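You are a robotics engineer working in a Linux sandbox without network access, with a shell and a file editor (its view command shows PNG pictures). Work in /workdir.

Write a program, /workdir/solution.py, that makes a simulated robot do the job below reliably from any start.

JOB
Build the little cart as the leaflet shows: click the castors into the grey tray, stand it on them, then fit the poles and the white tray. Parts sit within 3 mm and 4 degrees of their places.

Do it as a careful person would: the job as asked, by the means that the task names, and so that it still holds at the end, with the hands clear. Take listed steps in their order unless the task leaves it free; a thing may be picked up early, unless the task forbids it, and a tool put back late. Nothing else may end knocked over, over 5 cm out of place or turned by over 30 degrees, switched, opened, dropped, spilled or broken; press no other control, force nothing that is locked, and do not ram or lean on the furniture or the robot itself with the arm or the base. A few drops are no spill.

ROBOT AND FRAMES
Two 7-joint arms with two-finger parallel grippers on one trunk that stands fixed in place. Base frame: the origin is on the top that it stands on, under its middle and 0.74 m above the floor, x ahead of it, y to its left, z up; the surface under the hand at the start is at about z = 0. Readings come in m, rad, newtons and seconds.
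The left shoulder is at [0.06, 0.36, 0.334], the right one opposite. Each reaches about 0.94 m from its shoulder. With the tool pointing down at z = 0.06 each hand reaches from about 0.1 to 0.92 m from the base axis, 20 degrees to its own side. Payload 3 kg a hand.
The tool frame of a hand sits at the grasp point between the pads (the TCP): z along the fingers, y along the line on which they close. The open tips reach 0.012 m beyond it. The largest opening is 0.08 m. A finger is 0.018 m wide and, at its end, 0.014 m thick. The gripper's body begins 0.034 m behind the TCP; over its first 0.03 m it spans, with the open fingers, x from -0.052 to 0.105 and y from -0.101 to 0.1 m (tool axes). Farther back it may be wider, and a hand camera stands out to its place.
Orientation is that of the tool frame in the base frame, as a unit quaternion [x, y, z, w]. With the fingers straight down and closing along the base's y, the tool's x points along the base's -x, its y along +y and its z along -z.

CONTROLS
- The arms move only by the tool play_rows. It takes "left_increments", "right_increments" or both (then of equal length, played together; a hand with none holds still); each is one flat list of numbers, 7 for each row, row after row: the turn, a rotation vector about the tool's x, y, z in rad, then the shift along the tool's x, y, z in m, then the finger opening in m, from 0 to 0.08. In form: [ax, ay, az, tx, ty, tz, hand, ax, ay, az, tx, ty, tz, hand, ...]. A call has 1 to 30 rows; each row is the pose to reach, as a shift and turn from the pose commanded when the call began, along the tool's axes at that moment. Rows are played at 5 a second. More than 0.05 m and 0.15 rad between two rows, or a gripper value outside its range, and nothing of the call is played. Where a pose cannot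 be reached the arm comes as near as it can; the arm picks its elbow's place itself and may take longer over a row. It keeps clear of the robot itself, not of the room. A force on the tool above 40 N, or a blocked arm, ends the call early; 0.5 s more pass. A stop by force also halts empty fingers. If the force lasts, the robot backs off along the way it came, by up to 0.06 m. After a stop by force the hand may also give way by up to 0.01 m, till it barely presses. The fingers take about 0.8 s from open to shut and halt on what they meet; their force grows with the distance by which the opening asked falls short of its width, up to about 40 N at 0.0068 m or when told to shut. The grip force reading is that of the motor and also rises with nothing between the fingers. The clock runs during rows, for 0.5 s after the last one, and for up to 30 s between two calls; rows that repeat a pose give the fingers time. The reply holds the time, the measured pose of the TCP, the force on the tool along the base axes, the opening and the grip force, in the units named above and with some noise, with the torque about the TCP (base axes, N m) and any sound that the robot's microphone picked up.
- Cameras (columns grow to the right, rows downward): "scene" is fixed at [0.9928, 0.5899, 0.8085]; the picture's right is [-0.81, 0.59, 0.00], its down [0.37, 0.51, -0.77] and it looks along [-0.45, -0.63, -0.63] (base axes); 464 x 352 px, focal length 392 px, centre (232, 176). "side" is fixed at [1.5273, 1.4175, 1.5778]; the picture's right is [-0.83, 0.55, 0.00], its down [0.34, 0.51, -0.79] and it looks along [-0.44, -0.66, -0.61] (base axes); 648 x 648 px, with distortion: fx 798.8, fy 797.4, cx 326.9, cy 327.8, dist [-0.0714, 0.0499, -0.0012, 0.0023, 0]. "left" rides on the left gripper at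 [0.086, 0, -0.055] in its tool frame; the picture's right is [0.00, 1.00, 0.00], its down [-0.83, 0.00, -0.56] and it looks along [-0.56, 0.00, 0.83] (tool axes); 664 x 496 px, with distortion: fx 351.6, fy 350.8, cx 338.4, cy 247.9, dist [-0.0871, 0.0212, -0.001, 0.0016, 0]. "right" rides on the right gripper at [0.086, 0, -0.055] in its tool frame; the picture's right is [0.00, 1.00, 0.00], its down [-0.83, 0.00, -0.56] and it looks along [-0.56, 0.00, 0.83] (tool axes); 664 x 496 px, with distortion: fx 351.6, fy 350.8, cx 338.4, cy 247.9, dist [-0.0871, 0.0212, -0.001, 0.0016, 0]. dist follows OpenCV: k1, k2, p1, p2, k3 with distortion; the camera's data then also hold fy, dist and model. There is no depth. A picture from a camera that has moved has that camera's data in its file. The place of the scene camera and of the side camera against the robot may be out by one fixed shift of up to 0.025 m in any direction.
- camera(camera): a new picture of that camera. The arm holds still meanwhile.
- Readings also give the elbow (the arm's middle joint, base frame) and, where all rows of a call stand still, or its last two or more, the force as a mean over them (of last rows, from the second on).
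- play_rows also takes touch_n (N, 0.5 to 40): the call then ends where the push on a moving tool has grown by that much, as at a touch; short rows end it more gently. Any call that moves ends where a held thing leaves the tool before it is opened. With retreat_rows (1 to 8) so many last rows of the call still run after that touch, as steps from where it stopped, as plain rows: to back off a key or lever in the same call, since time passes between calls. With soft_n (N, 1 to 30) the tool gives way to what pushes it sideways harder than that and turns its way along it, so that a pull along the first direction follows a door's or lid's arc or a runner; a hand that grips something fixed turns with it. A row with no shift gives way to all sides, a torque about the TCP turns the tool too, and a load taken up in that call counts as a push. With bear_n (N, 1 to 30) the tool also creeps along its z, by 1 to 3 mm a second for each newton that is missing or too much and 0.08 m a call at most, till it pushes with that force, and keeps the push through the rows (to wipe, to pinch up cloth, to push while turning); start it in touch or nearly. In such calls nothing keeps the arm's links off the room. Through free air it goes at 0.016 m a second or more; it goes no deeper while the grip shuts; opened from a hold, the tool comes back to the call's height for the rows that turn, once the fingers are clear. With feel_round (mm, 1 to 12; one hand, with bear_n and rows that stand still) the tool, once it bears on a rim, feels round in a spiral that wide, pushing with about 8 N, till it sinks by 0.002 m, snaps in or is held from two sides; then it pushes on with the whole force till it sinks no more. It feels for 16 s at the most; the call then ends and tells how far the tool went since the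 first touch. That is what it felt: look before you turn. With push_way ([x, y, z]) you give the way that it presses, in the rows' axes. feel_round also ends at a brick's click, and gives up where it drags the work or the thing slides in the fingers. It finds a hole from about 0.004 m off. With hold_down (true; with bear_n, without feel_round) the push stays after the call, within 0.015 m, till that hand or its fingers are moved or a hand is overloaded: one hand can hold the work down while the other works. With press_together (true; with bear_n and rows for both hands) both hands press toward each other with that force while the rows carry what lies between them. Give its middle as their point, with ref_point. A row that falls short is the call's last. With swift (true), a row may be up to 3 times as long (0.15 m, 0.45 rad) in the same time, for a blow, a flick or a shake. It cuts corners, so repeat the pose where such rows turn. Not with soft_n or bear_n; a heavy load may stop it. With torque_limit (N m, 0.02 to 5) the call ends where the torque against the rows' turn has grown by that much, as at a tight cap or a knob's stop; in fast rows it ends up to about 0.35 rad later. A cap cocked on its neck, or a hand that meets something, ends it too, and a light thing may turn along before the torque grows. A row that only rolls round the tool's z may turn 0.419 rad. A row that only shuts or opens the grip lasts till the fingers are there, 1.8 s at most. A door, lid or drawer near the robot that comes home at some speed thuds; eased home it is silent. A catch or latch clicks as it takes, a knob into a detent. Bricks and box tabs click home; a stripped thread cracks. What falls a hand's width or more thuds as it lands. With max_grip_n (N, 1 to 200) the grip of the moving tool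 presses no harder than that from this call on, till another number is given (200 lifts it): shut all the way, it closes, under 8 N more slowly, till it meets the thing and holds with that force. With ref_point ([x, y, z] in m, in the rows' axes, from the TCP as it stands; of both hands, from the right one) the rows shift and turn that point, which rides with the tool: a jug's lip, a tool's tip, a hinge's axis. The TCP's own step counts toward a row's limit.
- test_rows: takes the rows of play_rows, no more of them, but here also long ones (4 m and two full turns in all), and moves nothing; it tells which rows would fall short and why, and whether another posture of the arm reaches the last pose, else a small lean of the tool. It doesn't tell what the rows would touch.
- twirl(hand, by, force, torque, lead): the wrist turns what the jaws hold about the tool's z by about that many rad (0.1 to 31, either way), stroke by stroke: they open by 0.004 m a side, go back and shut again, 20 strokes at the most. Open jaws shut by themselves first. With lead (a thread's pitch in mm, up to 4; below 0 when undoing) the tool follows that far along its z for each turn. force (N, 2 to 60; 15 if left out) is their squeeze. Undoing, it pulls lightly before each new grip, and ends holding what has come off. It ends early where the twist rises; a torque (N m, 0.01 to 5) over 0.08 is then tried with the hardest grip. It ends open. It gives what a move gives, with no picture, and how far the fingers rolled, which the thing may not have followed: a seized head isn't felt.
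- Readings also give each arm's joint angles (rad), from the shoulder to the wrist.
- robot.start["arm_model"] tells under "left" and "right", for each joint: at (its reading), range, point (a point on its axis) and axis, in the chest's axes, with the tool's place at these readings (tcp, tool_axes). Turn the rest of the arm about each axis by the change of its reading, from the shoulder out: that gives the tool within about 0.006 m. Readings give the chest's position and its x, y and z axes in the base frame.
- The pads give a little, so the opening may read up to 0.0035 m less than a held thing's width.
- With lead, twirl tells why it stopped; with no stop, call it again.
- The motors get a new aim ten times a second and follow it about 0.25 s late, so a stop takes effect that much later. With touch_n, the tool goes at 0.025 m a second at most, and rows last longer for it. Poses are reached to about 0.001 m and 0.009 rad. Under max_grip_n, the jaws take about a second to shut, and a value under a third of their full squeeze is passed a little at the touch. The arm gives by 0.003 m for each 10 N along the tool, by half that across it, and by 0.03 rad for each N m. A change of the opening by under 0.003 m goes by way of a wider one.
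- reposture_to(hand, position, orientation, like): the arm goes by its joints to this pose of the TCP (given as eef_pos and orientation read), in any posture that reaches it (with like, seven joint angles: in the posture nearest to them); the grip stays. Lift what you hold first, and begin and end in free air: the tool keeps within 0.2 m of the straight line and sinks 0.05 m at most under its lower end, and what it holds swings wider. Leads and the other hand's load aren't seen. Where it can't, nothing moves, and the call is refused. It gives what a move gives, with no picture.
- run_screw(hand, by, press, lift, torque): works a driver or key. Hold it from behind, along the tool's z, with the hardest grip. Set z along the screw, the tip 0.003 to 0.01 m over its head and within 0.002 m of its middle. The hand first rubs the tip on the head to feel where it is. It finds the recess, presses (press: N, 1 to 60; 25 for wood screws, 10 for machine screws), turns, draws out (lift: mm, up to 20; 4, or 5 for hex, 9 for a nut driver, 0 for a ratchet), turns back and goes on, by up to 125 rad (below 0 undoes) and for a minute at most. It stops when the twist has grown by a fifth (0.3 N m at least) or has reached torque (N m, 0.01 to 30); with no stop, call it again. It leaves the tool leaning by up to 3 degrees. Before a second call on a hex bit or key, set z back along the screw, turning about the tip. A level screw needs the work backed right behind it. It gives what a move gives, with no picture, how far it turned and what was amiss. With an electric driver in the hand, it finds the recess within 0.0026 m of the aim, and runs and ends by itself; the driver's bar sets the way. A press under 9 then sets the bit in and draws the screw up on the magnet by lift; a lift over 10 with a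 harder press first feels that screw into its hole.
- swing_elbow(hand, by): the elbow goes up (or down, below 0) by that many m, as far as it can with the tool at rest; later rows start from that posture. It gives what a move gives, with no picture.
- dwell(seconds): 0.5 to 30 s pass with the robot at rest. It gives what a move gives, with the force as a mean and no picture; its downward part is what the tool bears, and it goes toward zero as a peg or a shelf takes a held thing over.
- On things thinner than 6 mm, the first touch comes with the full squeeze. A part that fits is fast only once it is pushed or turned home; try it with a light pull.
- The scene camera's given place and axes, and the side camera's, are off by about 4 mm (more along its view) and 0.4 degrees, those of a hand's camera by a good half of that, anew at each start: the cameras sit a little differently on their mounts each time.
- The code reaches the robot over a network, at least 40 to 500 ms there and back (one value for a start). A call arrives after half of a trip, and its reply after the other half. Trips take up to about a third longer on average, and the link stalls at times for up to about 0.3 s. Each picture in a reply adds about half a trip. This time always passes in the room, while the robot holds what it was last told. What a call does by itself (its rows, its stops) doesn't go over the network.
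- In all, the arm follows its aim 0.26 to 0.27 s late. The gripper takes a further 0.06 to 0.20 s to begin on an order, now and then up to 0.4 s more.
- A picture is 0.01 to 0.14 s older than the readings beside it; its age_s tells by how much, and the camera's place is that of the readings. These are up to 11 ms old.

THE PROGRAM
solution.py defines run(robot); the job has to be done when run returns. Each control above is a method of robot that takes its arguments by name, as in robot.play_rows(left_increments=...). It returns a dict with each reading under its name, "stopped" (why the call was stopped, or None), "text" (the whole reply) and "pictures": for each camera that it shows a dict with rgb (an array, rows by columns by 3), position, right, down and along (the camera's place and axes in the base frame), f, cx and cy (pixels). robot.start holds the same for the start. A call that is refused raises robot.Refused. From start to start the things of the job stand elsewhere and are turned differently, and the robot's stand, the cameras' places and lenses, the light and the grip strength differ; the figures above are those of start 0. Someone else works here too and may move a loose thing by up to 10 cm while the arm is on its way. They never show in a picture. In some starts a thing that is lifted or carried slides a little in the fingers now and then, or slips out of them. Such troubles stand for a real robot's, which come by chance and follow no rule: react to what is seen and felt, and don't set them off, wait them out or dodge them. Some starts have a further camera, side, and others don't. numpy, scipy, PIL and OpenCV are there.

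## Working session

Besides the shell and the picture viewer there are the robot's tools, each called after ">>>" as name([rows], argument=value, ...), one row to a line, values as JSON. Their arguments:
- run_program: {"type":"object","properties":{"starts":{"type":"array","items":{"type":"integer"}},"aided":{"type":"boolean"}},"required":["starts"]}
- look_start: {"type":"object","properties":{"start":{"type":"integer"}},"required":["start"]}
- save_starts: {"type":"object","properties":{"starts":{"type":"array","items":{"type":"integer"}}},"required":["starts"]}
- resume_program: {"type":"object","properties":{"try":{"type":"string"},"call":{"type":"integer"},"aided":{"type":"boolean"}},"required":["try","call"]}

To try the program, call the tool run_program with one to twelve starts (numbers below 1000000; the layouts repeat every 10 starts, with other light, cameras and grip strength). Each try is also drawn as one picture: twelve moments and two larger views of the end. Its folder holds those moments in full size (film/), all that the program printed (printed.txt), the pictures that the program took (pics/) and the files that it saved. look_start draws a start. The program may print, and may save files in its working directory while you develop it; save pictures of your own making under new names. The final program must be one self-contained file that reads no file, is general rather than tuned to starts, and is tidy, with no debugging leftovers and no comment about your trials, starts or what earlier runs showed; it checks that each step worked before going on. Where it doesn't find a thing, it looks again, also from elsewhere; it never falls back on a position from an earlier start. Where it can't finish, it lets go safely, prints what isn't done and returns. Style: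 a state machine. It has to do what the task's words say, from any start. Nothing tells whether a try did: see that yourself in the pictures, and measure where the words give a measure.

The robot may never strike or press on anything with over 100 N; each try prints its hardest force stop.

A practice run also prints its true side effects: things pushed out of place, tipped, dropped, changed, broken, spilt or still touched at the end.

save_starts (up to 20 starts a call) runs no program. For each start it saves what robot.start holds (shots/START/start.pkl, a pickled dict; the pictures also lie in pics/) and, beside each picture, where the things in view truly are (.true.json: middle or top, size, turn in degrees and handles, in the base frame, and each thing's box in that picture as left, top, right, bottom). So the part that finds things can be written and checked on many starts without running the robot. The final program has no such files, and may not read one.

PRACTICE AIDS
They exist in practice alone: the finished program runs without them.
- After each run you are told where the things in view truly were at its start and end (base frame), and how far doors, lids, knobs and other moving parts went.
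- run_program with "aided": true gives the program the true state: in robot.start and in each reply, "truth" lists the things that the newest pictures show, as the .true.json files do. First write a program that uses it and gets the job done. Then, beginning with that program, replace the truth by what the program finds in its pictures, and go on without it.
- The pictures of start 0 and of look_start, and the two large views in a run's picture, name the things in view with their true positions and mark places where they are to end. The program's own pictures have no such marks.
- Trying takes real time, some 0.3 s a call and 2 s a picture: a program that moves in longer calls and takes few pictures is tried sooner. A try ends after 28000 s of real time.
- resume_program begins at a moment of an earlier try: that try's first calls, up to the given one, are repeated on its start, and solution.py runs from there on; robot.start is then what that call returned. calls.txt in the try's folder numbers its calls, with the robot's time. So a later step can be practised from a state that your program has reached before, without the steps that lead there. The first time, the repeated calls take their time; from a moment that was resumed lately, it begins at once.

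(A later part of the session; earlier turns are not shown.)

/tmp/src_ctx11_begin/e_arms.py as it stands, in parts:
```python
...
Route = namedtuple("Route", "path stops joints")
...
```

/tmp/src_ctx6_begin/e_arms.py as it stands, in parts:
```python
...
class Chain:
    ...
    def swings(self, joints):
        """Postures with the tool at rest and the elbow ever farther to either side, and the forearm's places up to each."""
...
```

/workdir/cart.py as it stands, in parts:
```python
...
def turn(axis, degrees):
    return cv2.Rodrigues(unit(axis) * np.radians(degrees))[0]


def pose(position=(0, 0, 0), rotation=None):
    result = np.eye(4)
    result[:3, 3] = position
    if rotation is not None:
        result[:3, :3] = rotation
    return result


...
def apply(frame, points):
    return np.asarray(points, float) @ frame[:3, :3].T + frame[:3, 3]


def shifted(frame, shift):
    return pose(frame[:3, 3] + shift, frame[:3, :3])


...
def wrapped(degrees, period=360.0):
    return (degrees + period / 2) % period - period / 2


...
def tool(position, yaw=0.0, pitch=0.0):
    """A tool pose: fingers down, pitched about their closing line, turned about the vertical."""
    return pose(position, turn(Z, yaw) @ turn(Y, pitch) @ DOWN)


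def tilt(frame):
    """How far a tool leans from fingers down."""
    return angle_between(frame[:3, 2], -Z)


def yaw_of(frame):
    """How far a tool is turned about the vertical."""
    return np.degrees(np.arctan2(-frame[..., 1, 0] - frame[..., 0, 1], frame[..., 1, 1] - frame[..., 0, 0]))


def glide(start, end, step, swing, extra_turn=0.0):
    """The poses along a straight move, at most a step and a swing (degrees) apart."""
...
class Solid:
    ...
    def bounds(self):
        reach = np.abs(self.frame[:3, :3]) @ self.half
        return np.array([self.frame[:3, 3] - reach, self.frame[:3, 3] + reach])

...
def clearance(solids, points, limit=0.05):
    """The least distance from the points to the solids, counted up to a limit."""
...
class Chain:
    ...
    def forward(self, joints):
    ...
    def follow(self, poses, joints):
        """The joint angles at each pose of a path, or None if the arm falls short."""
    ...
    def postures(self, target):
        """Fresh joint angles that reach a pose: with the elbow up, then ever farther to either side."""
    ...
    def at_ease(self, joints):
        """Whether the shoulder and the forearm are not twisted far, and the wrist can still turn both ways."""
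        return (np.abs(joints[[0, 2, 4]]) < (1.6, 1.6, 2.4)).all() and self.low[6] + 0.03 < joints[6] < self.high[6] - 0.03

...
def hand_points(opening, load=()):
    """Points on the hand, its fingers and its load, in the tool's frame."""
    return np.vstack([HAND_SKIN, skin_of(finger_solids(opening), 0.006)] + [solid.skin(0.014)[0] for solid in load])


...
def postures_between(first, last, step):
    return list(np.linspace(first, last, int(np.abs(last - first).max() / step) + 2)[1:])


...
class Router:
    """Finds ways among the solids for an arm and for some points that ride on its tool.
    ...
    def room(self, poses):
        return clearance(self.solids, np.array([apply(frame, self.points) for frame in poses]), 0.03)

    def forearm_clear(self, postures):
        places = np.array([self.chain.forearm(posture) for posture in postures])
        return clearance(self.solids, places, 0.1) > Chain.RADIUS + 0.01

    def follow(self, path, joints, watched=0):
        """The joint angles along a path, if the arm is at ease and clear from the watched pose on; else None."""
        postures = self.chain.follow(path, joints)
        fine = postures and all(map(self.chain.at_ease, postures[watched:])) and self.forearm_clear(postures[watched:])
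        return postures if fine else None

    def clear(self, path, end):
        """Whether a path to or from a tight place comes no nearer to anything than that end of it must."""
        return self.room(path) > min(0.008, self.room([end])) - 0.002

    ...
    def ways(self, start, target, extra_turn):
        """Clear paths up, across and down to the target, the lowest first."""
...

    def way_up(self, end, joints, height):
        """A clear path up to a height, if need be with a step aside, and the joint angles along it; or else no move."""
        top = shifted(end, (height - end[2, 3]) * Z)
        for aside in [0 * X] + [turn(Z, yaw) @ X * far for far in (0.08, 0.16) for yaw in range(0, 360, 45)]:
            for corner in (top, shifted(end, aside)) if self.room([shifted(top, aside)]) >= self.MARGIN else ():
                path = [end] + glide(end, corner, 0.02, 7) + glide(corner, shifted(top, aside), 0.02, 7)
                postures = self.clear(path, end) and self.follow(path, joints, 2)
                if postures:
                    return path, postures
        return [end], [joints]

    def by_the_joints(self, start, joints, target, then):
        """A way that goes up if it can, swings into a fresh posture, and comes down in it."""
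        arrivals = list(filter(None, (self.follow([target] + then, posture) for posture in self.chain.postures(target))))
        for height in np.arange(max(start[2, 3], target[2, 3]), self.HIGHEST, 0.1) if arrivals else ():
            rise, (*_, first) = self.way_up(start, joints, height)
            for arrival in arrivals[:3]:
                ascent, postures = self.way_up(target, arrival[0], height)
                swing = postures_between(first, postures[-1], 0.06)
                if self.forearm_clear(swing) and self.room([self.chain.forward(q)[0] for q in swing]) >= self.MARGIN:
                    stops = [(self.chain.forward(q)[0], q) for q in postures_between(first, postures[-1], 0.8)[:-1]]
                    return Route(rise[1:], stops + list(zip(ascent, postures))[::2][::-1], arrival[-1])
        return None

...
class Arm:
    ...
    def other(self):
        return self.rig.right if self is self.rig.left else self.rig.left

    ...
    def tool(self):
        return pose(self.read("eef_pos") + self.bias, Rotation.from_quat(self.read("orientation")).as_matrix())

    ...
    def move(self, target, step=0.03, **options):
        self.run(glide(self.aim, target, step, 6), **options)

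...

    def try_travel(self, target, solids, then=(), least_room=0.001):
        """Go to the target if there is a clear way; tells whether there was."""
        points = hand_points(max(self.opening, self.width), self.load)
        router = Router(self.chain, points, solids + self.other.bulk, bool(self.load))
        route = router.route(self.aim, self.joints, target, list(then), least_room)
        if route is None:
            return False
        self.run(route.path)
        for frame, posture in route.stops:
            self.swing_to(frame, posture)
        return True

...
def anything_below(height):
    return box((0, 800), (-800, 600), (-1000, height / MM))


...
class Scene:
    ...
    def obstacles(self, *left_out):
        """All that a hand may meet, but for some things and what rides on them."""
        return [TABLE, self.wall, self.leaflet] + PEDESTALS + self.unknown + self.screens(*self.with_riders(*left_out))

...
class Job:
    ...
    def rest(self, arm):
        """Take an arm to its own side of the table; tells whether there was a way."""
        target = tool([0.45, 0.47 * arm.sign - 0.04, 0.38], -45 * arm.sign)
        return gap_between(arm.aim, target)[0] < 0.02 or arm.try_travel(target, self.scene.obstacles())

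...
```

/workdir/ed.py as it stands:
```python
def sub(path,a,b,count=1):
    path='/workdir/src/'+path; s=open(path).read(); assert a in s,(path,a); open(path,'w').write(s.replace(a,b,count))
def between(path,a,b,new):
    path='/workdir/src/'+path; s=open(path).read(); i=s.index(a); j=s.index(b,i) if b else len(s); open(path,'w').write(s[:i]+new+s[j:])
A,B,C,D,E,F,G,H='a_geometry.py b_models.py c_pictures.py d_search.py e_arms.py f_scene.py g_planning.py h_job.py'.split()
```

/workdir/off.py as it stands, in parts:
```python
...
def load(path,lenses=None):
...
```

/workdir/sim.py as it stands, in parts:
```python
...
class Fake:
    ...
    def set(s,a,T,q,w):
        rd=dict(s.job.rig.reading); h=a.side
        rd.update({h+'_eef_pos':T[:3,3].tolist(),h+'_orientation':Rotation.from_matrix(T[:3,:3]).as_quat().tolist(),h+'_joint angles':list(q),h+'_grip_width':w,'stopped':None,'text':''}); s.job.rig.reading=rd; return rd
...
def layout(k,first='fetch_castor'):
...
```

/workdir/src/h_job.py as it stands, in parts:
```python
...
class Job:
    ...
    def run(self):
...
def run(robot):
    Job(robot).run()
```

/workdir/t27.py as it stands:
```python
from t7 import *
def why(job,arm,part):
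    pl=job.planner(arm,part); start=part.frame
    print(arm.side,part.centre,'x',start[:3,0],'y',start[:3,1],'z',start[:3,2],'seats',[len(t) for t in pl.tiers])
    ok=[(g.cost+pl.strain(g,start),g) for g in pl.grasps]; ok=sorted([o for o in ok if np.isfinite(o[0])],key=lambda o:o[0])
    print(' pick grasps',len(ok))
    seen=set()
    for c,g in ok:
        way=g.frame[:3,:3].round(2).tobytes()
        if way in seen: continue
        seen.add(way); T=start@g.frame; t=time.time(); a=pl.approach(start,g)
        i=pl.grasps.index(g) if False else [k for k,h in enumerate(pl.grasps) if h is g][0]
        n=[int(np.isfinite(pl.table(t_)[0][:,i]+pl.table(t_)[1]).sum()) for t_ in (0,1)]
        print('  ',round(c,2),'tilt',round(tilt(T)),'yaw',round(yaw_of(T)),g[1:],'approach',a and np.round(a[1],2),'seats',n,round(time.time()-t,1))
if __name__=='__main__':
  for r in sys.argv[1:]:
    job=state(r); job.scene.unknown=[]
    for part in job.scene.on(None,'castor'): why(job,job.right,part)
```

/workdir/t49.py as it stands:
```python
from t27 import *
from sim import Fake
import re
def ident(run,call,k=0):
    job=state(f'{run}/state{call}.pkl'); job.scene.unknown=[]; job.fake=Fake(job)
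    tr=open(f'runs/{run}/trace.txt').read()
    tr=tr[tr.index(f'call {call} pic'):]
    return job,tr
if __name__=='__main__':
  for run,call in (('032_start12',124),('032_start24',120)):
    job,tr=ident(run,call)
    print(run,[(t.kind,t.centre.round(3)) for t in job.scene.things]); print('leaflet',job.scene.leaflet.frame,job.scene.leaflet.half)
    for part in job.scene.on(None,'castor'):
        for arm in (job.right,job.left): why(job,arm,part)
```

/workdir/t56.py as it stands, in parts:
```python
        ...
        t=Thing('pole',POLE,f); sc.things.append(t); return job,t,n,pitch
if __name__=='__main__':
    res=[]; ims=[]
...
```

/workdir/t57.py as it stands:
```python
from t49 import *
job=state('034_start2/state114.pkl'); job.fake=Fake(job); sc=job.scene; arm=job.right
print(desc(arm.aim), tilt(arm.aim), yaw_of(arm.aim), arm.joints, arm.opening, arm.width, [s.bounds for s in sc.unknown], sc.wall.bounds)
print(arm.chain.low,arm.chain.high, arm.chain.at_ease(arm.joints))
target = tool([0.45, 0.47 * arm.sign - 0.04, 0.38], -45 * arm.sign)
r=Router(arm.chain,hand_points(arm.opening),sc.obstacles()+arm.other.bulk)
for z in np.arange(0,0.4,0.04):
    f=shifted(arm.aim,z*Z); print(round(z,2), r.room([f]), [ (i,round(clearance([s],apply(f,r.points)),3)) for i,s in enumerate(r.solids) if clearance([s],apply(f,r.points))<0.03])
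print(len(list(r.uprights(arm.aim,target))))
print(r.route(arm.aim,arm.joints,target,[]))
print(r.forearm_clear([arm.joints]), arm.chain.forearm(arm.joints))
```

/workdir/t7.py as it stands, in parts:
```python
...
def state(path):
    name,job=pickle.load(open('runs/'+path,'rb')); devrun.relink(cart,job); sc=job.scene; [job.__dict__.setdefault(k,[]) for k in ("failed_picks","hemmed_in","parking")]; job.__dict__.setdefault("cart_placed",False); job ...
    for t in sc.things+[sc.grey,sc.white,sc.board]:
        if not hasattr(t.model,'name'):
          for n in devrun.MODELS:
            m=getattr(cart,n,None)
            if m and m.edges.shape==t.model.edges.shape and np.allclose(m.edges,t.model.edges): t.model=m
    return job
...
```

```bash
cd /workdir && cat >> t57.py <<'E'
start=arm.aim; joints=arm.joints; ch=arm.chain
spin = wrapped(yaw_of(target) - yaw_of(start)); print('spin',spin)
for extra in (0.0,-360*np.sign(spin)):
    g=glide(start,target,0.1,30,extra); Q=ch.follow(g,joints); print(extra, Q and Q[-1], Q and ch.at_ease(Q[-1]))
    for path,watched in itertools.islice(r.ways(start,target,extra),10):
        Q=ch.follow(path,joints); print('   ',len(path),watched, Q and [k for k,q in enumerate(Q) if not ch.at_ease(q)], Q and r.forearm_clear(Q[watched:]))
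arr=list(filter(None, (r.follow([target], posture) for posture in ch.postures(target)))); print(arr)
for height in np.arange(max(start[2, 3], target[2, 3]), r.HIGHEST, 0.1):
    rise,Q=r.way_up(start,joints,height); print(height,len(rise),Q[-1])
Q=[joints]
for f in glide(start,shifted(start,0.35*Z),0.02,7):
    q=ch.follow([f],Q[-1]); print(f[2,3], q and q[0].round(2))
    if not q: break
    Q+=q
E
python t57.py | tail -n +26
```

```text
spin -115.07239162023065
0.0 [ 1.5135  0.918  -2.1681  2.3367  0.7203  1.4682 -1.768 ] False
    38 17 [24, 25, 26, 27, 28, 29, 30, 31, 32, 33, 34, 35, 36, 37] True
    38 17 [24, 25, 26, 27, 28, 29, 30, 31, 32, 33, 34, 35, 36, 37] True
    38 17 [24, 25, 26, 27, 28, 29, 30, 31, 32, 33, 34, 35, 36, 37] True
    38 17 [24, 25, 26, 27, 28, 29, 30, 31, 32, 33, 34, 35, 36, 37] True
    43 17 [] True
    40 17 [24, 25, 26, 27, 28, 29, 30, 31, 32, 33, 34, 35, 36, 37, 38, 39] True
    40 17 [] True
    43 17 [29, 30, 31, 32, 33, 34, 35, 36, 37, 38, 39, 40, 41, 42] True
    40 18 [25, 26, 27, 28, 29, 30, 31, 32, 33, 34, 35, 36, 37, 38, 39] True
    40 18 [25, 26, 27, 28, 29, 30, 31, 32, 33, 34, 35, 36, 37, 38, 39] True
360.0 None None
    60 17 None None
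    60 17 None None
    60 17 None None
    60 17 None None
    60 17 None None
    65 17 None None
    62 17 None None
    62 17 None None
    65 17 None None
    62 18 None None
[[array([-0.3667, -0.4306, -0.0001,  2.3886, -0.0001,  1.1835, -1.1518])], [array([-1.0078, -0.5162,  0.5581,  2.3825,  0.2852,  1.2203, -1.3949])], [array([ 0.2744, -0.5162, -0.5582,  2.3825, -0.2853,  1.2203, -0.9087])], [array([-1.463 , -0.7513,  0.8897,  2.352 ,  0.5725,  1.3592, -1.6474])], [array([ 0.7295, -0.7514, -0.8896,  2.3519, -0.5725,  1.3593, -0.6563])]]
0.38 19 [ 0.5796  0.4833 -1.1054  1.5448  0.2034  1.7516 -3.3539]
0.48 24 [ 0.4758  0.501  -1.0956  1.2375  0.202   2.0182 -3.3846]
0.07144706066275795 [ 0.42  0.85 -0.82  1.82  0.48  1.18 -3.42]
0.0908915051072024 [ 0.44  0.82 -0.84  1.83  0.46  1.2  -3.42]
0.11033594955164684 [ 0.45  0.78 -0.87  1.83  0.44  1.23 -3.41]
0.1297803939960913 [ 0.47  0.75 -0.89  1.83  0.42  1.26 -3.41]
0.14922483844053575 [ 0.49  0.72 -0.92  1.83  0.4   1.29 -3.4 ]
0.16866928288498018 [ 0.5   0.69 -0.94  1.82  0.38  1.33 -3.39]
0.1881137273294246 [ 0.52  0.67 -0.96  1.81  0.36  1.36 -3.39]
0.20755817177386904 [ 0.53  0.64 -0.99  1.8   0.34  1.39 -3.38]
0.2270026162183135 [ 0.55  0.61 -1.01  1.78  0.32  1.43 -3.38]
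0.24644706066275796 [ 0.56  0.59 -1.03  1.77  0.3   1.47 -3.37]
0.26589150510720244 [ 0.57  0.57 -1.04  1.74  0.28  1.5  -3.37]
0.2853359495516468 [ 0.58  0.55 -1.06  1.72  0.26  1.54 -3.36]
0.3047803939960913 [ 0.58  0.53 -1.07  1.69  0.25  1.58 -3.36]
0.32422483844053573 [ 0.59  0.51 -1.08  1.66  0.23  1.62 -3.36]
0.3436692828849802 [ 0.59  0.5  -1.09  1.62  0.22  1.67 -3.35]
0.3631137273294246 [ 0.58  0.49 -1.1   1.58  0.21  1.71 -3.35]
0.3825581717738691 [ 0.58  0.48 -1.11  1.54  0.2   1.76 -3.35]
0.4020026162183135 [ 0.57  0.48 -1.11  1.49  0.2   1.81 -3.36]
```

```bash
cd /workdir && cat > t58.py <<'E'
"""can an arm always get back to its side?"""
from sim import *
import copy
rng=np.random.default_rng(int(sys.argv[1])); N=int(sys.argv[2]); bad=0; n=0; saved=[]
for k in rng.permutation(10):
    job=layout(k); sc=job.scene
    for i in range(N):
        arm=job.right if rng.random()<0.65 else job.left
        try: job.use(arm)
        except Trouble as e: print(k,'use',e); job=layout(k); sc=job.scene; continue
        for leg in range(2):
          for _ in range(60):
            T=tool([rng.uniform(0.33,0.68),rng.uniform(-0.6,0.25) if arm is job.right else rng.uniform(-0.3,0.45),rng.uniform(0.02,0.12)],rng.uniform(-180,180),0)
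            T=pose(T[:3,3],turn(turn(Z,rng.uniform(0,360))@X,rng.uniform(0,65))@T[:3,:3])
            arm.opening=0.056
            if arm.try_travel(T,sc.obstacles(),least_room=0.003): break
        sc.unknown=[anything_below(0.09 if rng.random()<0.7 else 0.25)]; n+=1
        t=time.time(); a,q=arm.aim,arm.joints; rd=job.rig.reading
        if not job.rest(arm):
            bad+=1; print(k,arm.side,a[:3,3].round(2),round(tilt(a)),round(yaw_of(a)),q.round(2),sc.unknown[0].bounds[1,2],round(time.time()-t,1),flush=True); saved.append((k,arm.side,a,q,sc.unknown[0].bounds[1,2]))
            job=layout(k); sc=job.scene
        sc.unknown=[]
print(bad,'of',n); pickle.dump(saved,open(f'/tmp/stuck{sys.argv[1]}.pkl','wb'))
E
(python t58.py 1 20 > /tmp/o1.txt 2>&1 &  python t58.py 2 20 > /tmp/o2.txt 2>&1; wait); cat /tmp/o1.txt /tmp/o2.txt
```

```text
8 right [0.4  0.25 0.04] 17 -88 [ 0.42  0.97  0.67  1.69 -0.53  0.55 -3.5 ] 0.25 2.6
8 right [ 0.65 -0.03  0.09] 4 -121 [ 1.38  1.22 -1.18  1.63  1.29  1.21  1.98] 0.25 2.9
8 right [ 0.49 -0.11  0.1 ] 6 -102 [-0.13  0.37  0.65  2.34 -0.55  0.63 -3.54] 0.09000000000000002 3.8
8 right [0.43 0.21 0.06] 9 -76 [ 0.41  0.96  0.73  1.62 -0.98  0.9  -3.38] 0.09000000000000002 0.6
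4 left [0.63 0.05 0.09] 46 131 [-0.57  1.53  1.31  1.51 -0.66  1.22 -3.35] 0.25 2.2
4 right [0.47 0.07 0.08] 30 -105 [-0.27  0.99  1.13  2.15 -1.9   0.93 -2.41] 0.25 3.1
7 right [ 0.57 -0.22  0.08] 37 160 [-0.57  0.65  0.81  2.57  0.25 -0.49 -3.05] 0.25 2.8
7 left [ 0.44 -0.02  0.09] 28 36 [-0.48  0.9   1.14  2.34 -1.95  0.66 -3.55] 0.25 2.3
0 right [0.49 0.2  0.07] 53 177 [ 0.81  0.85  0.33  1.63 -1.51  1.08 -1.01] 0.25 1.4
0 left [ 0.66 -0.12  0.08] 53 150 [ 0.36  1.34  0.27  0.7   0.63  1.44 -3.4 ] 0.25 2.6
1 right [0.39 0.05 0.11] 48 -1 [ 1.14  0.65 -0.1   1.74 -0.4   1.47  1.25] 0.25 1.1
1 right [ 0.61 -0.07  0.08] 64 -23 [ 1.06  1.5  -0.97  0.76  0.19  1.97  0.79] 0.09000000000000002 2.6
1 left [ 0.34 -0.27  0.07] 59 -102 [ 0.2   1.14  0.99  1.87  0.84  0.19 -1.96] 0.25 2.9
1 right [ 0.58 -0.06  0.08] 33 20 [ 0.81  0.67 -0.02  1.98  1.68 -0.33 -1.33] 0.09000000000000002 1.9
1 left [0.48 0.31 0.1 ] 7 -23 [ 1.43  0.55 -1.23  2.52  0.88  0.78 -0.93] 0.25 2.4
2 right [ 0.44 -0.19  0.1 ] 22 68 [-0.97  0.44  1.11  2.76 -0.49  0.06 -0.63] 0.25 2.3
2 right [0.42 0.1  0.1 ] 50 117 [-0.34  1.35  1.23  1.84 -0.47  1.06 -1.05] 0.25 2.8
2 right [ 0.57 -0.06  0.09] 8 -75 [ 1.39  0.73 -0.83  2.04  0.63  0.68  1.48] 0.25 2.5
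5 right [ 0.56 -0.51  0.07] 40 -99 [ 0.7   1.21 -1.14  1.69  0.68  1.57  1.03] 0.25 2.5
5 left [0.63 0.4  0.11] 27 176 [-0.99  0.59  0.83  2.26  0.09  0.36 -3.56] 0.25 3.4
5 right [0.47 0.03 0.1 ] 51 -145 [-0.54  1.03  1.08  2.43 -0.1  -0.16 -3.52] 0.25 2.3
5 left [0.39 0.11 0.03] 18 73 [ 1.13  0.43 -0.39  2.46  0.05  0.58  1.99] 0.25 4.3
9 right [ 0.45 -0.15  0.05] 7 -102 [-0.53  0.58  0.87  2.45 -0.75  0.53 -3.53] 0.09000000000000002 3.2
9 left [ 0.55 -0.12  0.12] 48 49 [ 0.93  0.71 -0.05  2.08  0.36 -0.49  1.36] 0.25 3.0
6 right [ 0.54 -0.07  0.11] 58 -121 [-0.56  0.92  0.77  2.4  -0.79 -0.51 -3.51] 0.09000000000000002 2.6
3 right [ 0.4  -0.11  0.06] 1 61 [-0.81  0.97  1.24  2.51 -1.43  0.93  0.48] 0.25 2.3
3 left [0.43 0.02 0.1 ] 8 82 [ 1.23  0.37 -0.48  2.27  0.3   0.7   1.95] 0.25 2.8
27 of 200
2 right [ 0.67 -0.09  0.12] 36 -164 [-0.58  0.98  0.92  1.93 -1.47  0.22 -2.11] 0.25 2.7
2 right [ 0.67 -0.37  0.05] 42 -28 [ 0.29  1.13 -0.42  1.11  0.16  1.68  0.41] 0.25 3.7
2 right [ 0.63 -0.04  0.08] 40 -140 [-0.62  1.22  1.13  2.01 -2.23  0.69 -2.02] 0.25 3.6
0 right [0.55 0.21 0.1 ] 13 -24 [ 0.93  1.21 -0.2   0.7   0.23  1.47  1.21] 0.25 1.7
0 right [ 0.59 -0.56  0.1 ] 32 -141 [-0.85  0.46  0.55  2.21 -1.4   0.68 -3.  ] 0.25 2.1
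0 right [0.4  0.09 0.11] 34 -73 [ 0.69  0.59  0.42  1.89 -0.78  1.21 -3.45] 0.25 3.0
7 right [ 0.62 -0.1   0.03] 20 74 [-0.32  0.88  0.67  2.01 -0.53  0.33 -0.67] 0.25 2.9
7 right [0.65 0.15 0.06] 14 17 [0.64 1.14 0.03 0.99 0.24 1.03 0.22] 0.25 2.2
6 right [ 0.65 -0.05  0.09] 34 95 [ 0.06  0.72  0.26  1.94 -1.25 -0.11 -0.17] 0.25 2.0
6 left [0.45 0.05 0.11] 12 99 [ 0.41  0.26  0.22  2.46 -0.62  0.33 -3.36] 0.25 2.1
6 right [ 0.66 -0.06  0.04] 40 -119 [-0.28  0.97  0.75  2.    0.23 -0.07  1.93] 0.25 2.9
9 right [ 0.66 -0.06  0.08] 10 100 [-0.32  0.92  0.83  1.79 -0.88  0.68 -0.79] 0.25 2.4
9 right [ 0.66 -0.24  0.03] 0 -112 [-0.77  1.17  1.06  1.84 -1.26  1.   -3.44] 0.25 2.6
9 left [0.46 0.34 0.11] 19 -162 [-1.03  0.18  1.23  2.83  0.87 -0.13 -3.55] 0.25 2.8
5 right [ 0.54 -0.56  0.1 ] 33 137 [-1.43  0.59  1.01  2.56  0.45 -0.24 -3.48] 0.25 2.5
5 right [ 0.67 -0.23  0.03] 34 71 [-0.25  1.05  0.77  1.56 -1.19  1.44 -0.28] 0.25 2.6
5 right [0.45 0.22 0.1 ] 12 7 [0.95 0.67 0.03 1.8  0.08 0.46 0.78] 0.25 1.7
3 right [ 0.38 -0.13  0.05] 3 -134 [-0.66  0.63  1.08  2.58 -1.18  0.63 -2.5 ] 0.09000000000000002 3.5
3 right [0.52 0.1  0.06] 27 -67 [ 0.3   0.81  0.61  1.82 -1.35  0.83 -3.33] 0.25 3.9
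4 left [0.66 0.42 0.11] 53 82 [ 1.15  1.34 -1.36  2.28 -0.82 -0.52 -3.35] 0.09000000000000002 2.2
8 right [0.6  0.18 0.09] 28 -74 [ 0.64  0.85  0.16  1.56 -0.85  0.4  -3.53] 0.09000000000000002 2.6
1 right [ 0.49 -0.09  0.09] 45 -71 [-0.77  0.88  0.93  2.55 -0.73 -0.19  1.87] 0.25 2.2
1 right [ 0.61 -0.38  0.07] 27 -104 [ 0.84  0.72 -0.78  2.08  0.08  0.71  1.9 ] 0.25 3.4
23 of 200
```

```bash
cd /workdir && cat > t59.py <<'E'
from sim import *
S=pickle.load(open('/tmp/stuck1.pkl','rb'))+pickle.load(open('/tmp/stuck2.pkl','rb'))
def setup(k,side,a,q,h):
    job=layout(k); sc=job.scene; arm=getattr(job,side); job.use(arm); job.fake.set(arm,a,q,0.056); arm.aim=a; arm.opening=0.056; sc.unknown=[anything_below(h)]
    return job,sc,arm
if __name__=='__main__':
  for s in S:
    job,sc,arm=setup(*s); target = tool([0.45, 0.47 * arm.sign - 0.04, 0.38], -45 * arm.sign)
    r=Router(arm.chain,hand_points(arm.opening),sc.obstacles()+arm.other.bulk); ch=arm.chain
    arr=list(filter(None, (r.follow([target], posture) for posture in ch.postures(target))))
    out=[]
    for height in (0.38,0.48):
        rise,Q=r.way_up(arm.aim,arm.joints,height); o=f'rise {len(rise)}'
        if len(rise)>1:
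            sw=postures_between(Q[-1],arr[0][0],0.06); P=np.array([apply(ch.forward(q)[0],r.points) for q in sw])
            o+=f' fore {r.forearm_clear(sw)} '+str([(i if i<8 else i-len(r.solids),round(clearance([x],P),3)) for i,x in enumerate(r.solids) if clearance([x],P)<0.022][:3]).replace('np.float64','')
        else:
            path=[arm.aim]+glide(arm.aim,shifted(arm.aim,(height-arm.aim[2,3])*Z),0.02,7); Q=ch.follow(path,arm.joints)
            o+=f' clear {r.clear(path,arm.aim)} follow {bool(Q)} ease {Q and all(map(ch.at_ease,Q[2:]))} fore {Q and r.forearm_clear(Q[2:])}'
        out.append(o)
    print(s[0],s[1],round(s[4],2),' | '.join(out))
E
python t59.py
```

```text
8 right 0.25 rise 1 clear True follow True ease True fore False | rise 1 clear True follow True ease True fore False
8 right 0.25 rise 1 clear True follow False ease None fore None | rise 1 clear True follow False ease None fore None
8 right 0.09 rise 1 clear True follow True ease False fore True | rise 1 clear True follow True ease False fore True
8 right 0.09 rise 22 fore True [] | rise 1 clear True follow True ease False fore True
4 left 0.25 rise 1 clear True follow True ease False fore False | rise 1 clear True follow True ease False fore False
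4 right 0.25 rise 1 clear True follow True ease False fore False | rise 1 clear True follow True ease False fore False
7 right 0.25 rise 1 clear True follow True ease False fore False | rise 1 clear True follow True ease False fore False
7 left 0.25 rise 1 clear True follow False ease None fore None | rise 1 clear True follow False ease None fore None
0 right 0.25 rise 1 clear True follow True ease True fore False | rise 1 clear True follow True ease True fore False
0 left 0.25 rise 1 clear True follow False ease None fore None | rise 1 clear True follow False ease None fore None
1 right 0.25 rise 1 clear True follow True ease True fore False | rise 1 clear True follow True ease True fore False
1 right 0.09 rise 1 clear True follow False ease None fore None | rise 1 clear True follow False ease None fore None
1 left 0.25 rise 1 clear True follow True ease True fore False | rise 1 clear True follow True ease True fore False
1 right 0.09 rise 1 clear True follow False ease None fore None | rise 1 clear True follow False ease None fore None
1 left 0.25 rise 1 clear True follow True ease False fore True | rise 1 clear True follow True ease False fore True
2 right 0.25 rise 1 clear True follow True ease False fore False | rise 1 clear True follow True ease False fore False
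2 right 0.25 rise 1 clear True follow True ease False fore False | rise 1 clear True follow True ease False fore False
2 right 0.25 rise 1 clear True follow True ease False fore False | rise 1 clear True follow True ease False fore False
5 right 0.25 rise 1 clear True follow True ease True fore False | rise 1 clear True follow True ease True fore False
5 left 0.25 rise 1 clear True follow True ease False fore False | rise 1 clear True follow True ease False fore False
5 right 0.25 rise 1 clear True follow True ease False fore False | rise 1 clear True follow True ease False fore False
5 left 0.25 rise 1 clear True follow True ease False fore False | rise 1 clear True follow True ease False fore False
9 right 0.09 rise 1 clear True follow True ease False fore True | rise 1 clear True follow True ease False fore True
9 left 0.25 rise 1 clear True follow True ease False fore False | rise 1 clear True follow True ease False fore False
6 right 0.09 rise 1 clear True follow True ease False fore True | rise 1 clear True follow True ease False fore True
3 right 0.25 rise 1 clear True follow True ease False fore False | rise 1 clear True follow True ease False fore False
3 left 0.25 rise 1 clear True follow True ease False fore True | rise 1 clear True follow True ease False fore True
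2 right 0.25 rise 1 clear True follow True ease True fore False | rise 1 clear True follow True ease False fore False
2 right 0.25 rise 1 clear True follow False ease None fore None | rise 1 clear True follow False ease None fore None
2 right 0.25 rise 1 clear True follow True ease False fore False | rise 1 clear True follow True ease False fore False
0 right 0.25 rise 1 clear True follow False ease None fore None | rise 1 clear True follow False ease None fore None
0 right 0.25 rise 1 clear True follow False ease None fore None | rise 1 clear True follow False ease None fore None
0 right 0.25 rise 1 clear True follow True ease False fore True | rise 1 clear True follow True ease False fore True
7 right 0.25 rise 1 clear True follow True ease True fore False | rise 1 clear True follow True ease True fore False
7 right 0.25 rise 1 clear True follow False ease None fore None | rise 1 clear True follow False ease None fore None
6 right 0.25 rise 1 clear True follow True ease True fore False | rise 1 clear True follow True ease False fore False
6 left 0.25 rise 1 clear True follow False ease None fore None | rise 1 clear True follow False ease None fore None
6 right 0.25 rise 1 clear True follow True ease False fore False | rise 1 clear True follow False ease None fore None
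9 right 0.25 rise 1 clear True follow True ease True fore False | rise 1 clear True follow True ease True fore False
9 right 0.25 rise 1 clear True follow True ease False fore False | rise 1 clear True follow True ease False fore False
9 left 0.25 rise 1 clear True follow True ease False fore True | rise 1 clear True follow True ease False fore True
5 right 0.25 rise 1 clear True follow True ease False fore False | rise 1 clear True follow True ease False fore False
5 right 0.25 rise 1 clear True follow True ease True fore False | rise 1 clear True follow True ease True fore False
5 right 0.25 rise 1 clear True follow True ease True fore False | rise 1 clear True follow True ease True fore False
3 right 0.09 rise 1 clear True follow True ease False fore True | rise 1 clear True follow True ease False fore True
3 right 0.25 rise 1 clear True follow False ease None fore None | rise 1 clear True follow False ease None fore None
4 left 0.09 rise 1 clear True follow True ease False fore True | rise 1 clear True follow False ease None fore None
8 right 0.09 rise 1 clear True follow False ease None fore None | rise 1 clear True follow False ease None fore None
1 right 0.25 rise 1 clear True follow True ease False fore False | rise 1 clear True follow True ease False fore False
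1 right 0.25 rise 1 clear True follow True ease True fore False | rise 1 clear True follow True ease True fore False
```

```bash
cd /workdir && cp -r src /tmp/src_ctx12_begin && cat > /tmp/e.py <<'E'
from ed import *
between(E,'    def way_up(','    def by_the_joints','''    def way_up(self, end, joints, height):
        """A clear path up to a height and the joint angles along it; or else no move.

        If need be it takes a step aside, or the tool turns and straightens up on the way.
        """
        top = shifted(end, (height - end[2, 3]) * Z)
        asides = [turn(Z, yaw) @ X * far for far in (0.08, 0.16) for yaw in range(0, 360, 45)]
        bends = [(top, top)] + [(corner, shifted(top, aside)) for aside in asides for corner in (top, shifted(end, aside))]
        bends += [(shifted(end, first * Z), tool(top[:3, 3], yaw_of(end) + spin))
                  for first in (0.1, 0.03, 0.0) for spin in (0, 50, -50) if not self.loaded]
        for corner, last in bends:
            if self.room([last]) >= self.MARGIN:
                path = [end] + glide(end, corner, 0.02, 7) + glide(corner, last, 0.02, 7)
                postures = self.clear(path, end) and self.chain.follow(path, joints)
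                if postures and self.forearm_clear(postures[2:]):
                    return path, postures
        return [end], [joints]

''')
sub(E,'''    def try_travel(self, target, solids, then=(), least_room=0.001):
        """Go to the target if there is a clear way; tells whether there was."""
        points = hand_points(max(self.opening, self.width), self.load)
        router = Router(self.chain, points, solids + self.other.bulk, bool(self.load))
        route = router.route(self.aim, self.joints, target, list(then), least_room)
''','''    def router(self, solids):
        points = hand_points(max(self.opening, self.width), self.load)
        return Router(self.chain, points, solids + self.other.bulk, bool(self.load))

    def rise(self, height, solids):
        if self.aim[2, 3] < height:
            self.run(self.router(solids).way_up(self.aim, self.joints, height)[0][1:])

    def try_travel(self, target, solids, then=(), least_room=0.001):
        """Go to the target if there is a clear way; tells whether there was."""
        route = self.router(solids).route(self.aim, self.joints, target, list(then), least_room)
''')
E
python /tmp/e.py; cat > t60.py <<'E'
from t59 import *
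for s in S:
    job,sc,arm=setup(*s); target = tool([0.45, 0.47 * arm.sign - 0.04, 0.38], -45 * arm.sign)
    u=sc.unknown; sc.unknown=[]; t=time.time(); arm.rise(s[4]+0.1,sc.obstacles()); z=arm.aim[2,3]; sc.unknown=u
    ok=job.rest(arm)
    if not ok: print(s[0],s[1],round(s[4],2),s[2][:3,3].round(2),round(tilt(s[2])),s[3].round(2),'risen',round(z,2),round(time.time()-t,1))
E
python t60.py
```

```text
7 right 0.25 [ 0.57 -0.22  0.08] 37 [-0.57  0.65  0.81  2.57  0.25 -0.49 -3.05] risen 0.35 0.3
7 left 0.25 [ 0.44 -0.02  0.09] 28 [-0.48  0.9   1.14  2.34 -1.95  0.66 -3.55] risen 0.09 3.0
1 left 0.25 [0.48 0.31 0.1 ] 7 [ 1.43  0.55 -1.23  2.52  0.88  0.78 -0.93] risen 0.35 0.3
2 right 0.25 [ 0.44 -0.19  0.1 ] 22 [-0.97  0.44  1.11  2.76 -0.49  0.06 -0.63] risen 0.35 0.4
5 right 0.25 [ 0.56 -0.51  0.07] 40 [ 0.7   1.21 -1.14  1.69  0.68  1.57  1.03] risen 0.35 0.2
5 right 0.25 [0.47 0.03 0.1 ] 51 [-0.54  1.03  1.08  2.43 -0.1  -0.16 -3.52] risen 0.35 0.3
3 right 0.25 [ 0.4  -0.11  0.06] 1 [-0.81  0.97  1.24  2.51 -1.43  0.93  0.48] risen 0.35 0.3
9 left 0.25 [0.46 0.34 0.11] 19 [-1.03  0.18  1.23  2.83  0.87 -0.13 -3.55] risen 0.35 0.4
5 right 0.25 [ 0.54 -0.56  0.1 ] 33 [-1.43  0.59  1.01  2.56  0.45 -0.24 -3.48] risen 0.35 0.3
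1 right 0.25 [ 0.49 -0.09  0.09] 45 [-0.77  0.88  0.93  2.55 -0.73 -0.19  1.87] risen 0.35 0.4
```

```bash
cd /workdir && cat >> t60.py <<'E'
    if not ok:
        r=arm.router(sc.obstacles()); ch=arm.chain
        arr=list(filter(None, (r.follow([target], posture) for posture in ch.postures(target))))
        for height in (0.38,0.48):
            rise,Q=r.way_up(arm.aim,arm.joints,height)
            for a in arr[:3]:
                sw=postures_between(Q[-1],r.way_up(target,a[0],height)[1][-1],0.06); P=np.array([apply(ch.forward(q)[0],r.points) for q in sw])
                print('    ',height,len(rise),f' fore {r.forearm_clear(sw)} '+str([(i if i<8 else i-len(r.solids),round(clearance([x],P),3)) for i,x in enumerate(r.solids) if clearance([x],P)<0.022][:3]).replace('np.float64',''))
E
python t60.py
```

```text
7 right 0.25 [ 0.57 -0.22  0.08] 37 [-0.57  0.65  0.81  2.57  0.25 -0.49 -3.05] risen 0.35 0.6
     0.38 4  fore True [(5, (-0.073)), (-37, (0.004))]
     0.38 4  fore True [(5, (-0.074)), (-37, (-0.002))]
     0.38 4  fore True [(5, (-0.075)), (-37, (0.018))]
     0.48 9  fore True [(5, (-0.015))]
     0.48 9  fore True [(5, (-0.01))]
     0.48 9  fore True [(5, (-0.02))]
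7 left 0.25 [ 0.44 -0.02  0.09] 28 [-0.48  0.9   1.14  2.34 -1.95  0.66 -3.55] risen 0.09 4.1
     0.38 1  fore False [(5, (-0.218)), (-59, (0.012)), (-58, (-0.001))]
     0.38 1  fore False [(5, (-0.195)), (-58, (0.022))]
     0.38 1  fore False [(0, (0.016)), (5, (-0.234)), (-59, (-0.001))]
     0.48 1  fore False [(5, (-0.211)), (-58, (0.004)), (-40, (0.022))]
     0.48 1  fore False [(5, (-0.194))]
     0.48 1  fore False [(5, (-0.225)), (-59, (0.009)), (-58, (-0.001))]
1 left 0.25 [0.48 0.31 0.1 ] 7 [ 1.43  0.55 -1.23  2.52  0.88  0.78 -0.93] risen 0.35 0.4
     0.38 4  fore True [(5, (-0.085))]
     0.38 4  fore True [(5, (-0.091))]
     0.38 4  fore True [(5, (-0.065))]
     0.48 9  fore True [(5, (0.005))]
     0.48 9  fore True [(5, (0.002))]
     0.48 9  fore True [(5, (0.022))]
2 right 0.25 [ 0.44 -0.19  0.1 ] 22 [-0.97  0.44  1.11  2.76 -0.49  0.06 -0.63] risen 0.35 0.3
     0.38 4  fore True [(5, (-0.136)), (-37, (-0.007)), (-36, (-0.006))]
     0.38 4  fore True [(5, (-0.109)), (-37, (-0.008)), (-36, (-0.007))]
     0.38 4  fore True [(5, (-0.152)), (-37, (-0.008)), (-36, (-0.007))]
     0.48 9  fore True [(5, (-0.06))]
     0.48 9  fore True [(5, (-0.032))]
     0.48 9  fore True [(5, (-0.075))]
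5 right 0.25 [ 0.56 -0.51  0.07] 40 [ 0.7   1.21 -1.14  1.69  0.68  1.57  1.03] risen 0.35 0.3
     0.38 4  fore True [(1, (-0.02)), (5, (0.014))]
     0.38 4  fore False [(1, (-0.057)), (5, (0.003))]
     0.38 4  fore True [(1, (0.0))]
     0.48 9  fore False [(1, (-0.05))]
     0.48 9  fore False [(1, (-0.101))]
     0.48 9  fore True [(1, (-0.013))]
5 right 0.25 [0.47 0.03 0.1 ] 51 [-0.54  1.03  1.08  2.43 -0.1  -0.16 -3.52] risen 0.35 0.4
     0.38 4  fore True [(5, (-0.08))]
     0.38 4  fore True [(5, (-0.06))]
     0.38 4  fore True [(5, (-0.09))]
     0.48 9  fore True [(5, (-0.006))]
     0.48 9  fore True [(5, (0.01))]
     0.48 9  fore True [(5, (-0.015))]
3 right 0.25 [ 0.4  -0.11  0.06] 1 [-0.81  0.97  1.24  2.51 -1.43  0.93  0.48] risen 0.35 0.3
     0.38 4  fore True [(5, (-0.112)), (-37, (-0.008)), (-36, (0.018))]
     0.38 4  fore True [(5, (-0.082)), (-37, (-0.003))]
     0.38 4  fore True [(5, (-0.122)), (-37, (-0.007)), (-35, (0.021))]
     0.48 9  fore True [(5, (-0.02))]
     0.48 9  fore True [(5, (0.006))]
     0.48 9  fore True [(5, (-0.026))]
9 left 0.25 [0.46 0.34 0.11] 19 [-1.03  0.18  1.23  2.83  0.87 -0.13 -3.55] risen 0.35 0.5
     0.38 4  fore True [(5, (-0.136))]
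     0.38 4  fore True [(5, (-0.125))]
     0.38 4  fore True [(5, (-0.144))]
     0.48 9  fore True [(5, (-0.064))]
     0.48 9  fore True [(5, (-0.049))]
     0.48 9  fore True [(5, (-0.074))]
5 right 0.25 [ 0.54 -0.56  0.1 ] 33 [-1.43  0.59  1.01  2.56  0.45 -0.24 -3.48] risen 0.35 0.5
     0.38 4  fore True [(5, (-0.078))]
     0.38 4  fore True [(5, (-0.069))]
     0.38 4  fore True [(5, (-0.082))]
     0.48 9  fore True [(5, (-0.016))]
     0.48 9  fore True [(1, (0.018)), (5, (-0.003))]
     0.48 9  fore True [(5, (-0.024))]
1 right 0.25 [ 0.49 -0.09  0.09] 45 [-0.77  0.88  0.93  2.55 -0.73 -0.19  1.87] risen 0.35 0.4
     0.38 4  fore True [(5, (-0.136)), (-37, (-0.007)), (-36, (-0.003))]
     0.38 4  fore True [(5, (-0.105)), (-37, (-0.002)), (-36, (0.003))]
     0.38 4  fore True [(5, (-0.16)), (-37, (-0.008)), (-36, (0.006))]
     0.48 9  fore True [(5, (-0.063))]
     0.48 9  fore True [(5, (-0.034))]
     0.48 9  fore True [(5, (-0.088))]
```

```bash
cd /workdir && cat > /tmp/e.py <<'E'
from ed import *
between(E,'def postures_between','# A route is','''def postures_along(corners, step):
    """Joint angles at most a step (rad) apart on the way through some postures, without the first."""
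    return [posture for a, b in zip(corners, corners[1:])
            for posture in np.linspace(a, b, int(np.abs(b - a).max() / step) + 2)[1:]]


''')
between(E,'    def by_the_joints','    def route(','''    def swings(self, first, last):
        """Ways of the joints between two postures: straight, or with the tool drawn in from its arc half way."""
        yield [first, last]
        start, middle, end = (self.chain.forward(posture)[0] for posture in (first, (first + last) / 2, last))
        drawn_in = pose((start[:3, 3] + end[:3, 3]) / 2, middle[:3, :3])
        for posture in (self.chain.follow(glide(middle, drawn_in, 0.05, 7), (first + last) / 2) or [])[-1:]:
            yield [first, posture, last]

    def by_the_joints(self, start, joints, target, then):
        """A way that goes up if it can, swings into a fresh posture, and comes down in it."""
        arrivals = list(filter(None, (self.follow([target] + then, posture) for posture in self.chain.postures(target))))
        for height in np.arange(max(start[2, 3], target[2, 3]), self.HIGHEST, 0.1) if arrivals else ():
            rise, (*_, first) = self.way_up(start, joints, height)
            for arrival in arrivals[:3]:
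                ascent, postures = self.way_up(target, arrival[0], height)
                for corners in self.swings(first, postures[-1]):
                    swept = postures_along(corners, 0.06)
                    if self.forearm_clear(swept) and self.room([self.chain.forward(q)[0] for q in swept]) >= self.MARGIN:
                        stops = [(self.chain.forward(q)[0], q) for q in postures_along(corners, 0.8)[:-1]]
                        return Route(rise[1:], stops + list(zip(ascent, postures))[::2][::-1], arrival[-1])
        return None

''')
E
python /tmp/e.py; grep -n postures_between src/*.py; sed -i 's/postures_between(\(.*\),\(r.way_up.*\),0.06); P/postures_along([\1,\2],0.06); P/' t60.py; python t60.py; python - <<'E'
from t49 import *
job=state('034_start2/state114.pkl'); job.fake=Fake(job); print(job.rest(job.right))
E
```

```text
7 left 0.25 [ 0.44 -0.02  0.09] 28 [-0.48  0.9   1.14  2.34 -1.95  0.66 -3.55] risen 0.09 2.8
     0.38 1  fore False [(5, (-0.218)), (-59, (0.012)), (-58, (-0.001))]
     0.38 1  fore False [(5, (-0.195)), (-58, (0.022))]
     0.38 1  fore False [(0, (0.016)), (5, (-0.234)), (-59, (-0.001))]
     0.48 1  fore False [(5, (-0.211)), (-58, (0.004)), (-40, (0.022))]
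     0.48 1  fore False [(5, (-0.194))]
     0.48 1  fore False [(5, (-0.225)), (-59, (0.009)), (-58, (-0.001))]
5 right 0.25 [0.47 0.03 0.1 ] 51 [-0.54  1.03  1.08  2.43 -0.1  -0.16 -3.52] risen 0.35 0.5
     0.38 4  fore True [(5, (-0.08))]
     0.38 4  fore True [(5, (-0.06))]
     0.38 4  fore True [(5, (-0.09))]
     0.48 9  fore True [(5, (-0.006))]
     0.48 9  fore True [(5, (0.01))]
     0.48 9  fore True [(5, (-0.015))]
5 right 0.25 [ 0.54 -0.56  0.1 ] 33 [-1.43  0.59  1.01  2.56  0.45 -0.24 -3.48] risen 0.35 0.6
     0.38 4  fore True [(5, (-0.078))]
     0.38 4  fore True [(5, (-0.069))]
     0.38 4  fore True [(5, (-0.082))]
     0.48 9  fore True [(5, (-0.016))]
     0.48 9  fore True [(1, (0.018)), (5, (-0.003))]
     0.48 9  fore True [(5, (-0.024))]
1 right 0.25 [ 0.49 -0.09  0.09] 45 [-0.77  0.88  0.93  2.55 -0.73 -0.19  1.87] risen 0.35 1.1
     0.38 4  fore True [(5, (-0.136)), (-37, (-0.007)), (-36, (-0.003))]
     0.38 4  fore True [(5, (-0.105)), (-37, (-0.002)), (-36, (0.003))]
     0.38 4  fore True [(5, (-0.16)), (-37, (-0.008)), (-36, (0.006))]
     0.48 9  fore True [(5, (-0.063))]
     0.48 9  fore True [(5, (-0.034))]
     0.48 9  fore True [(5, (-0.088))]
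True
```

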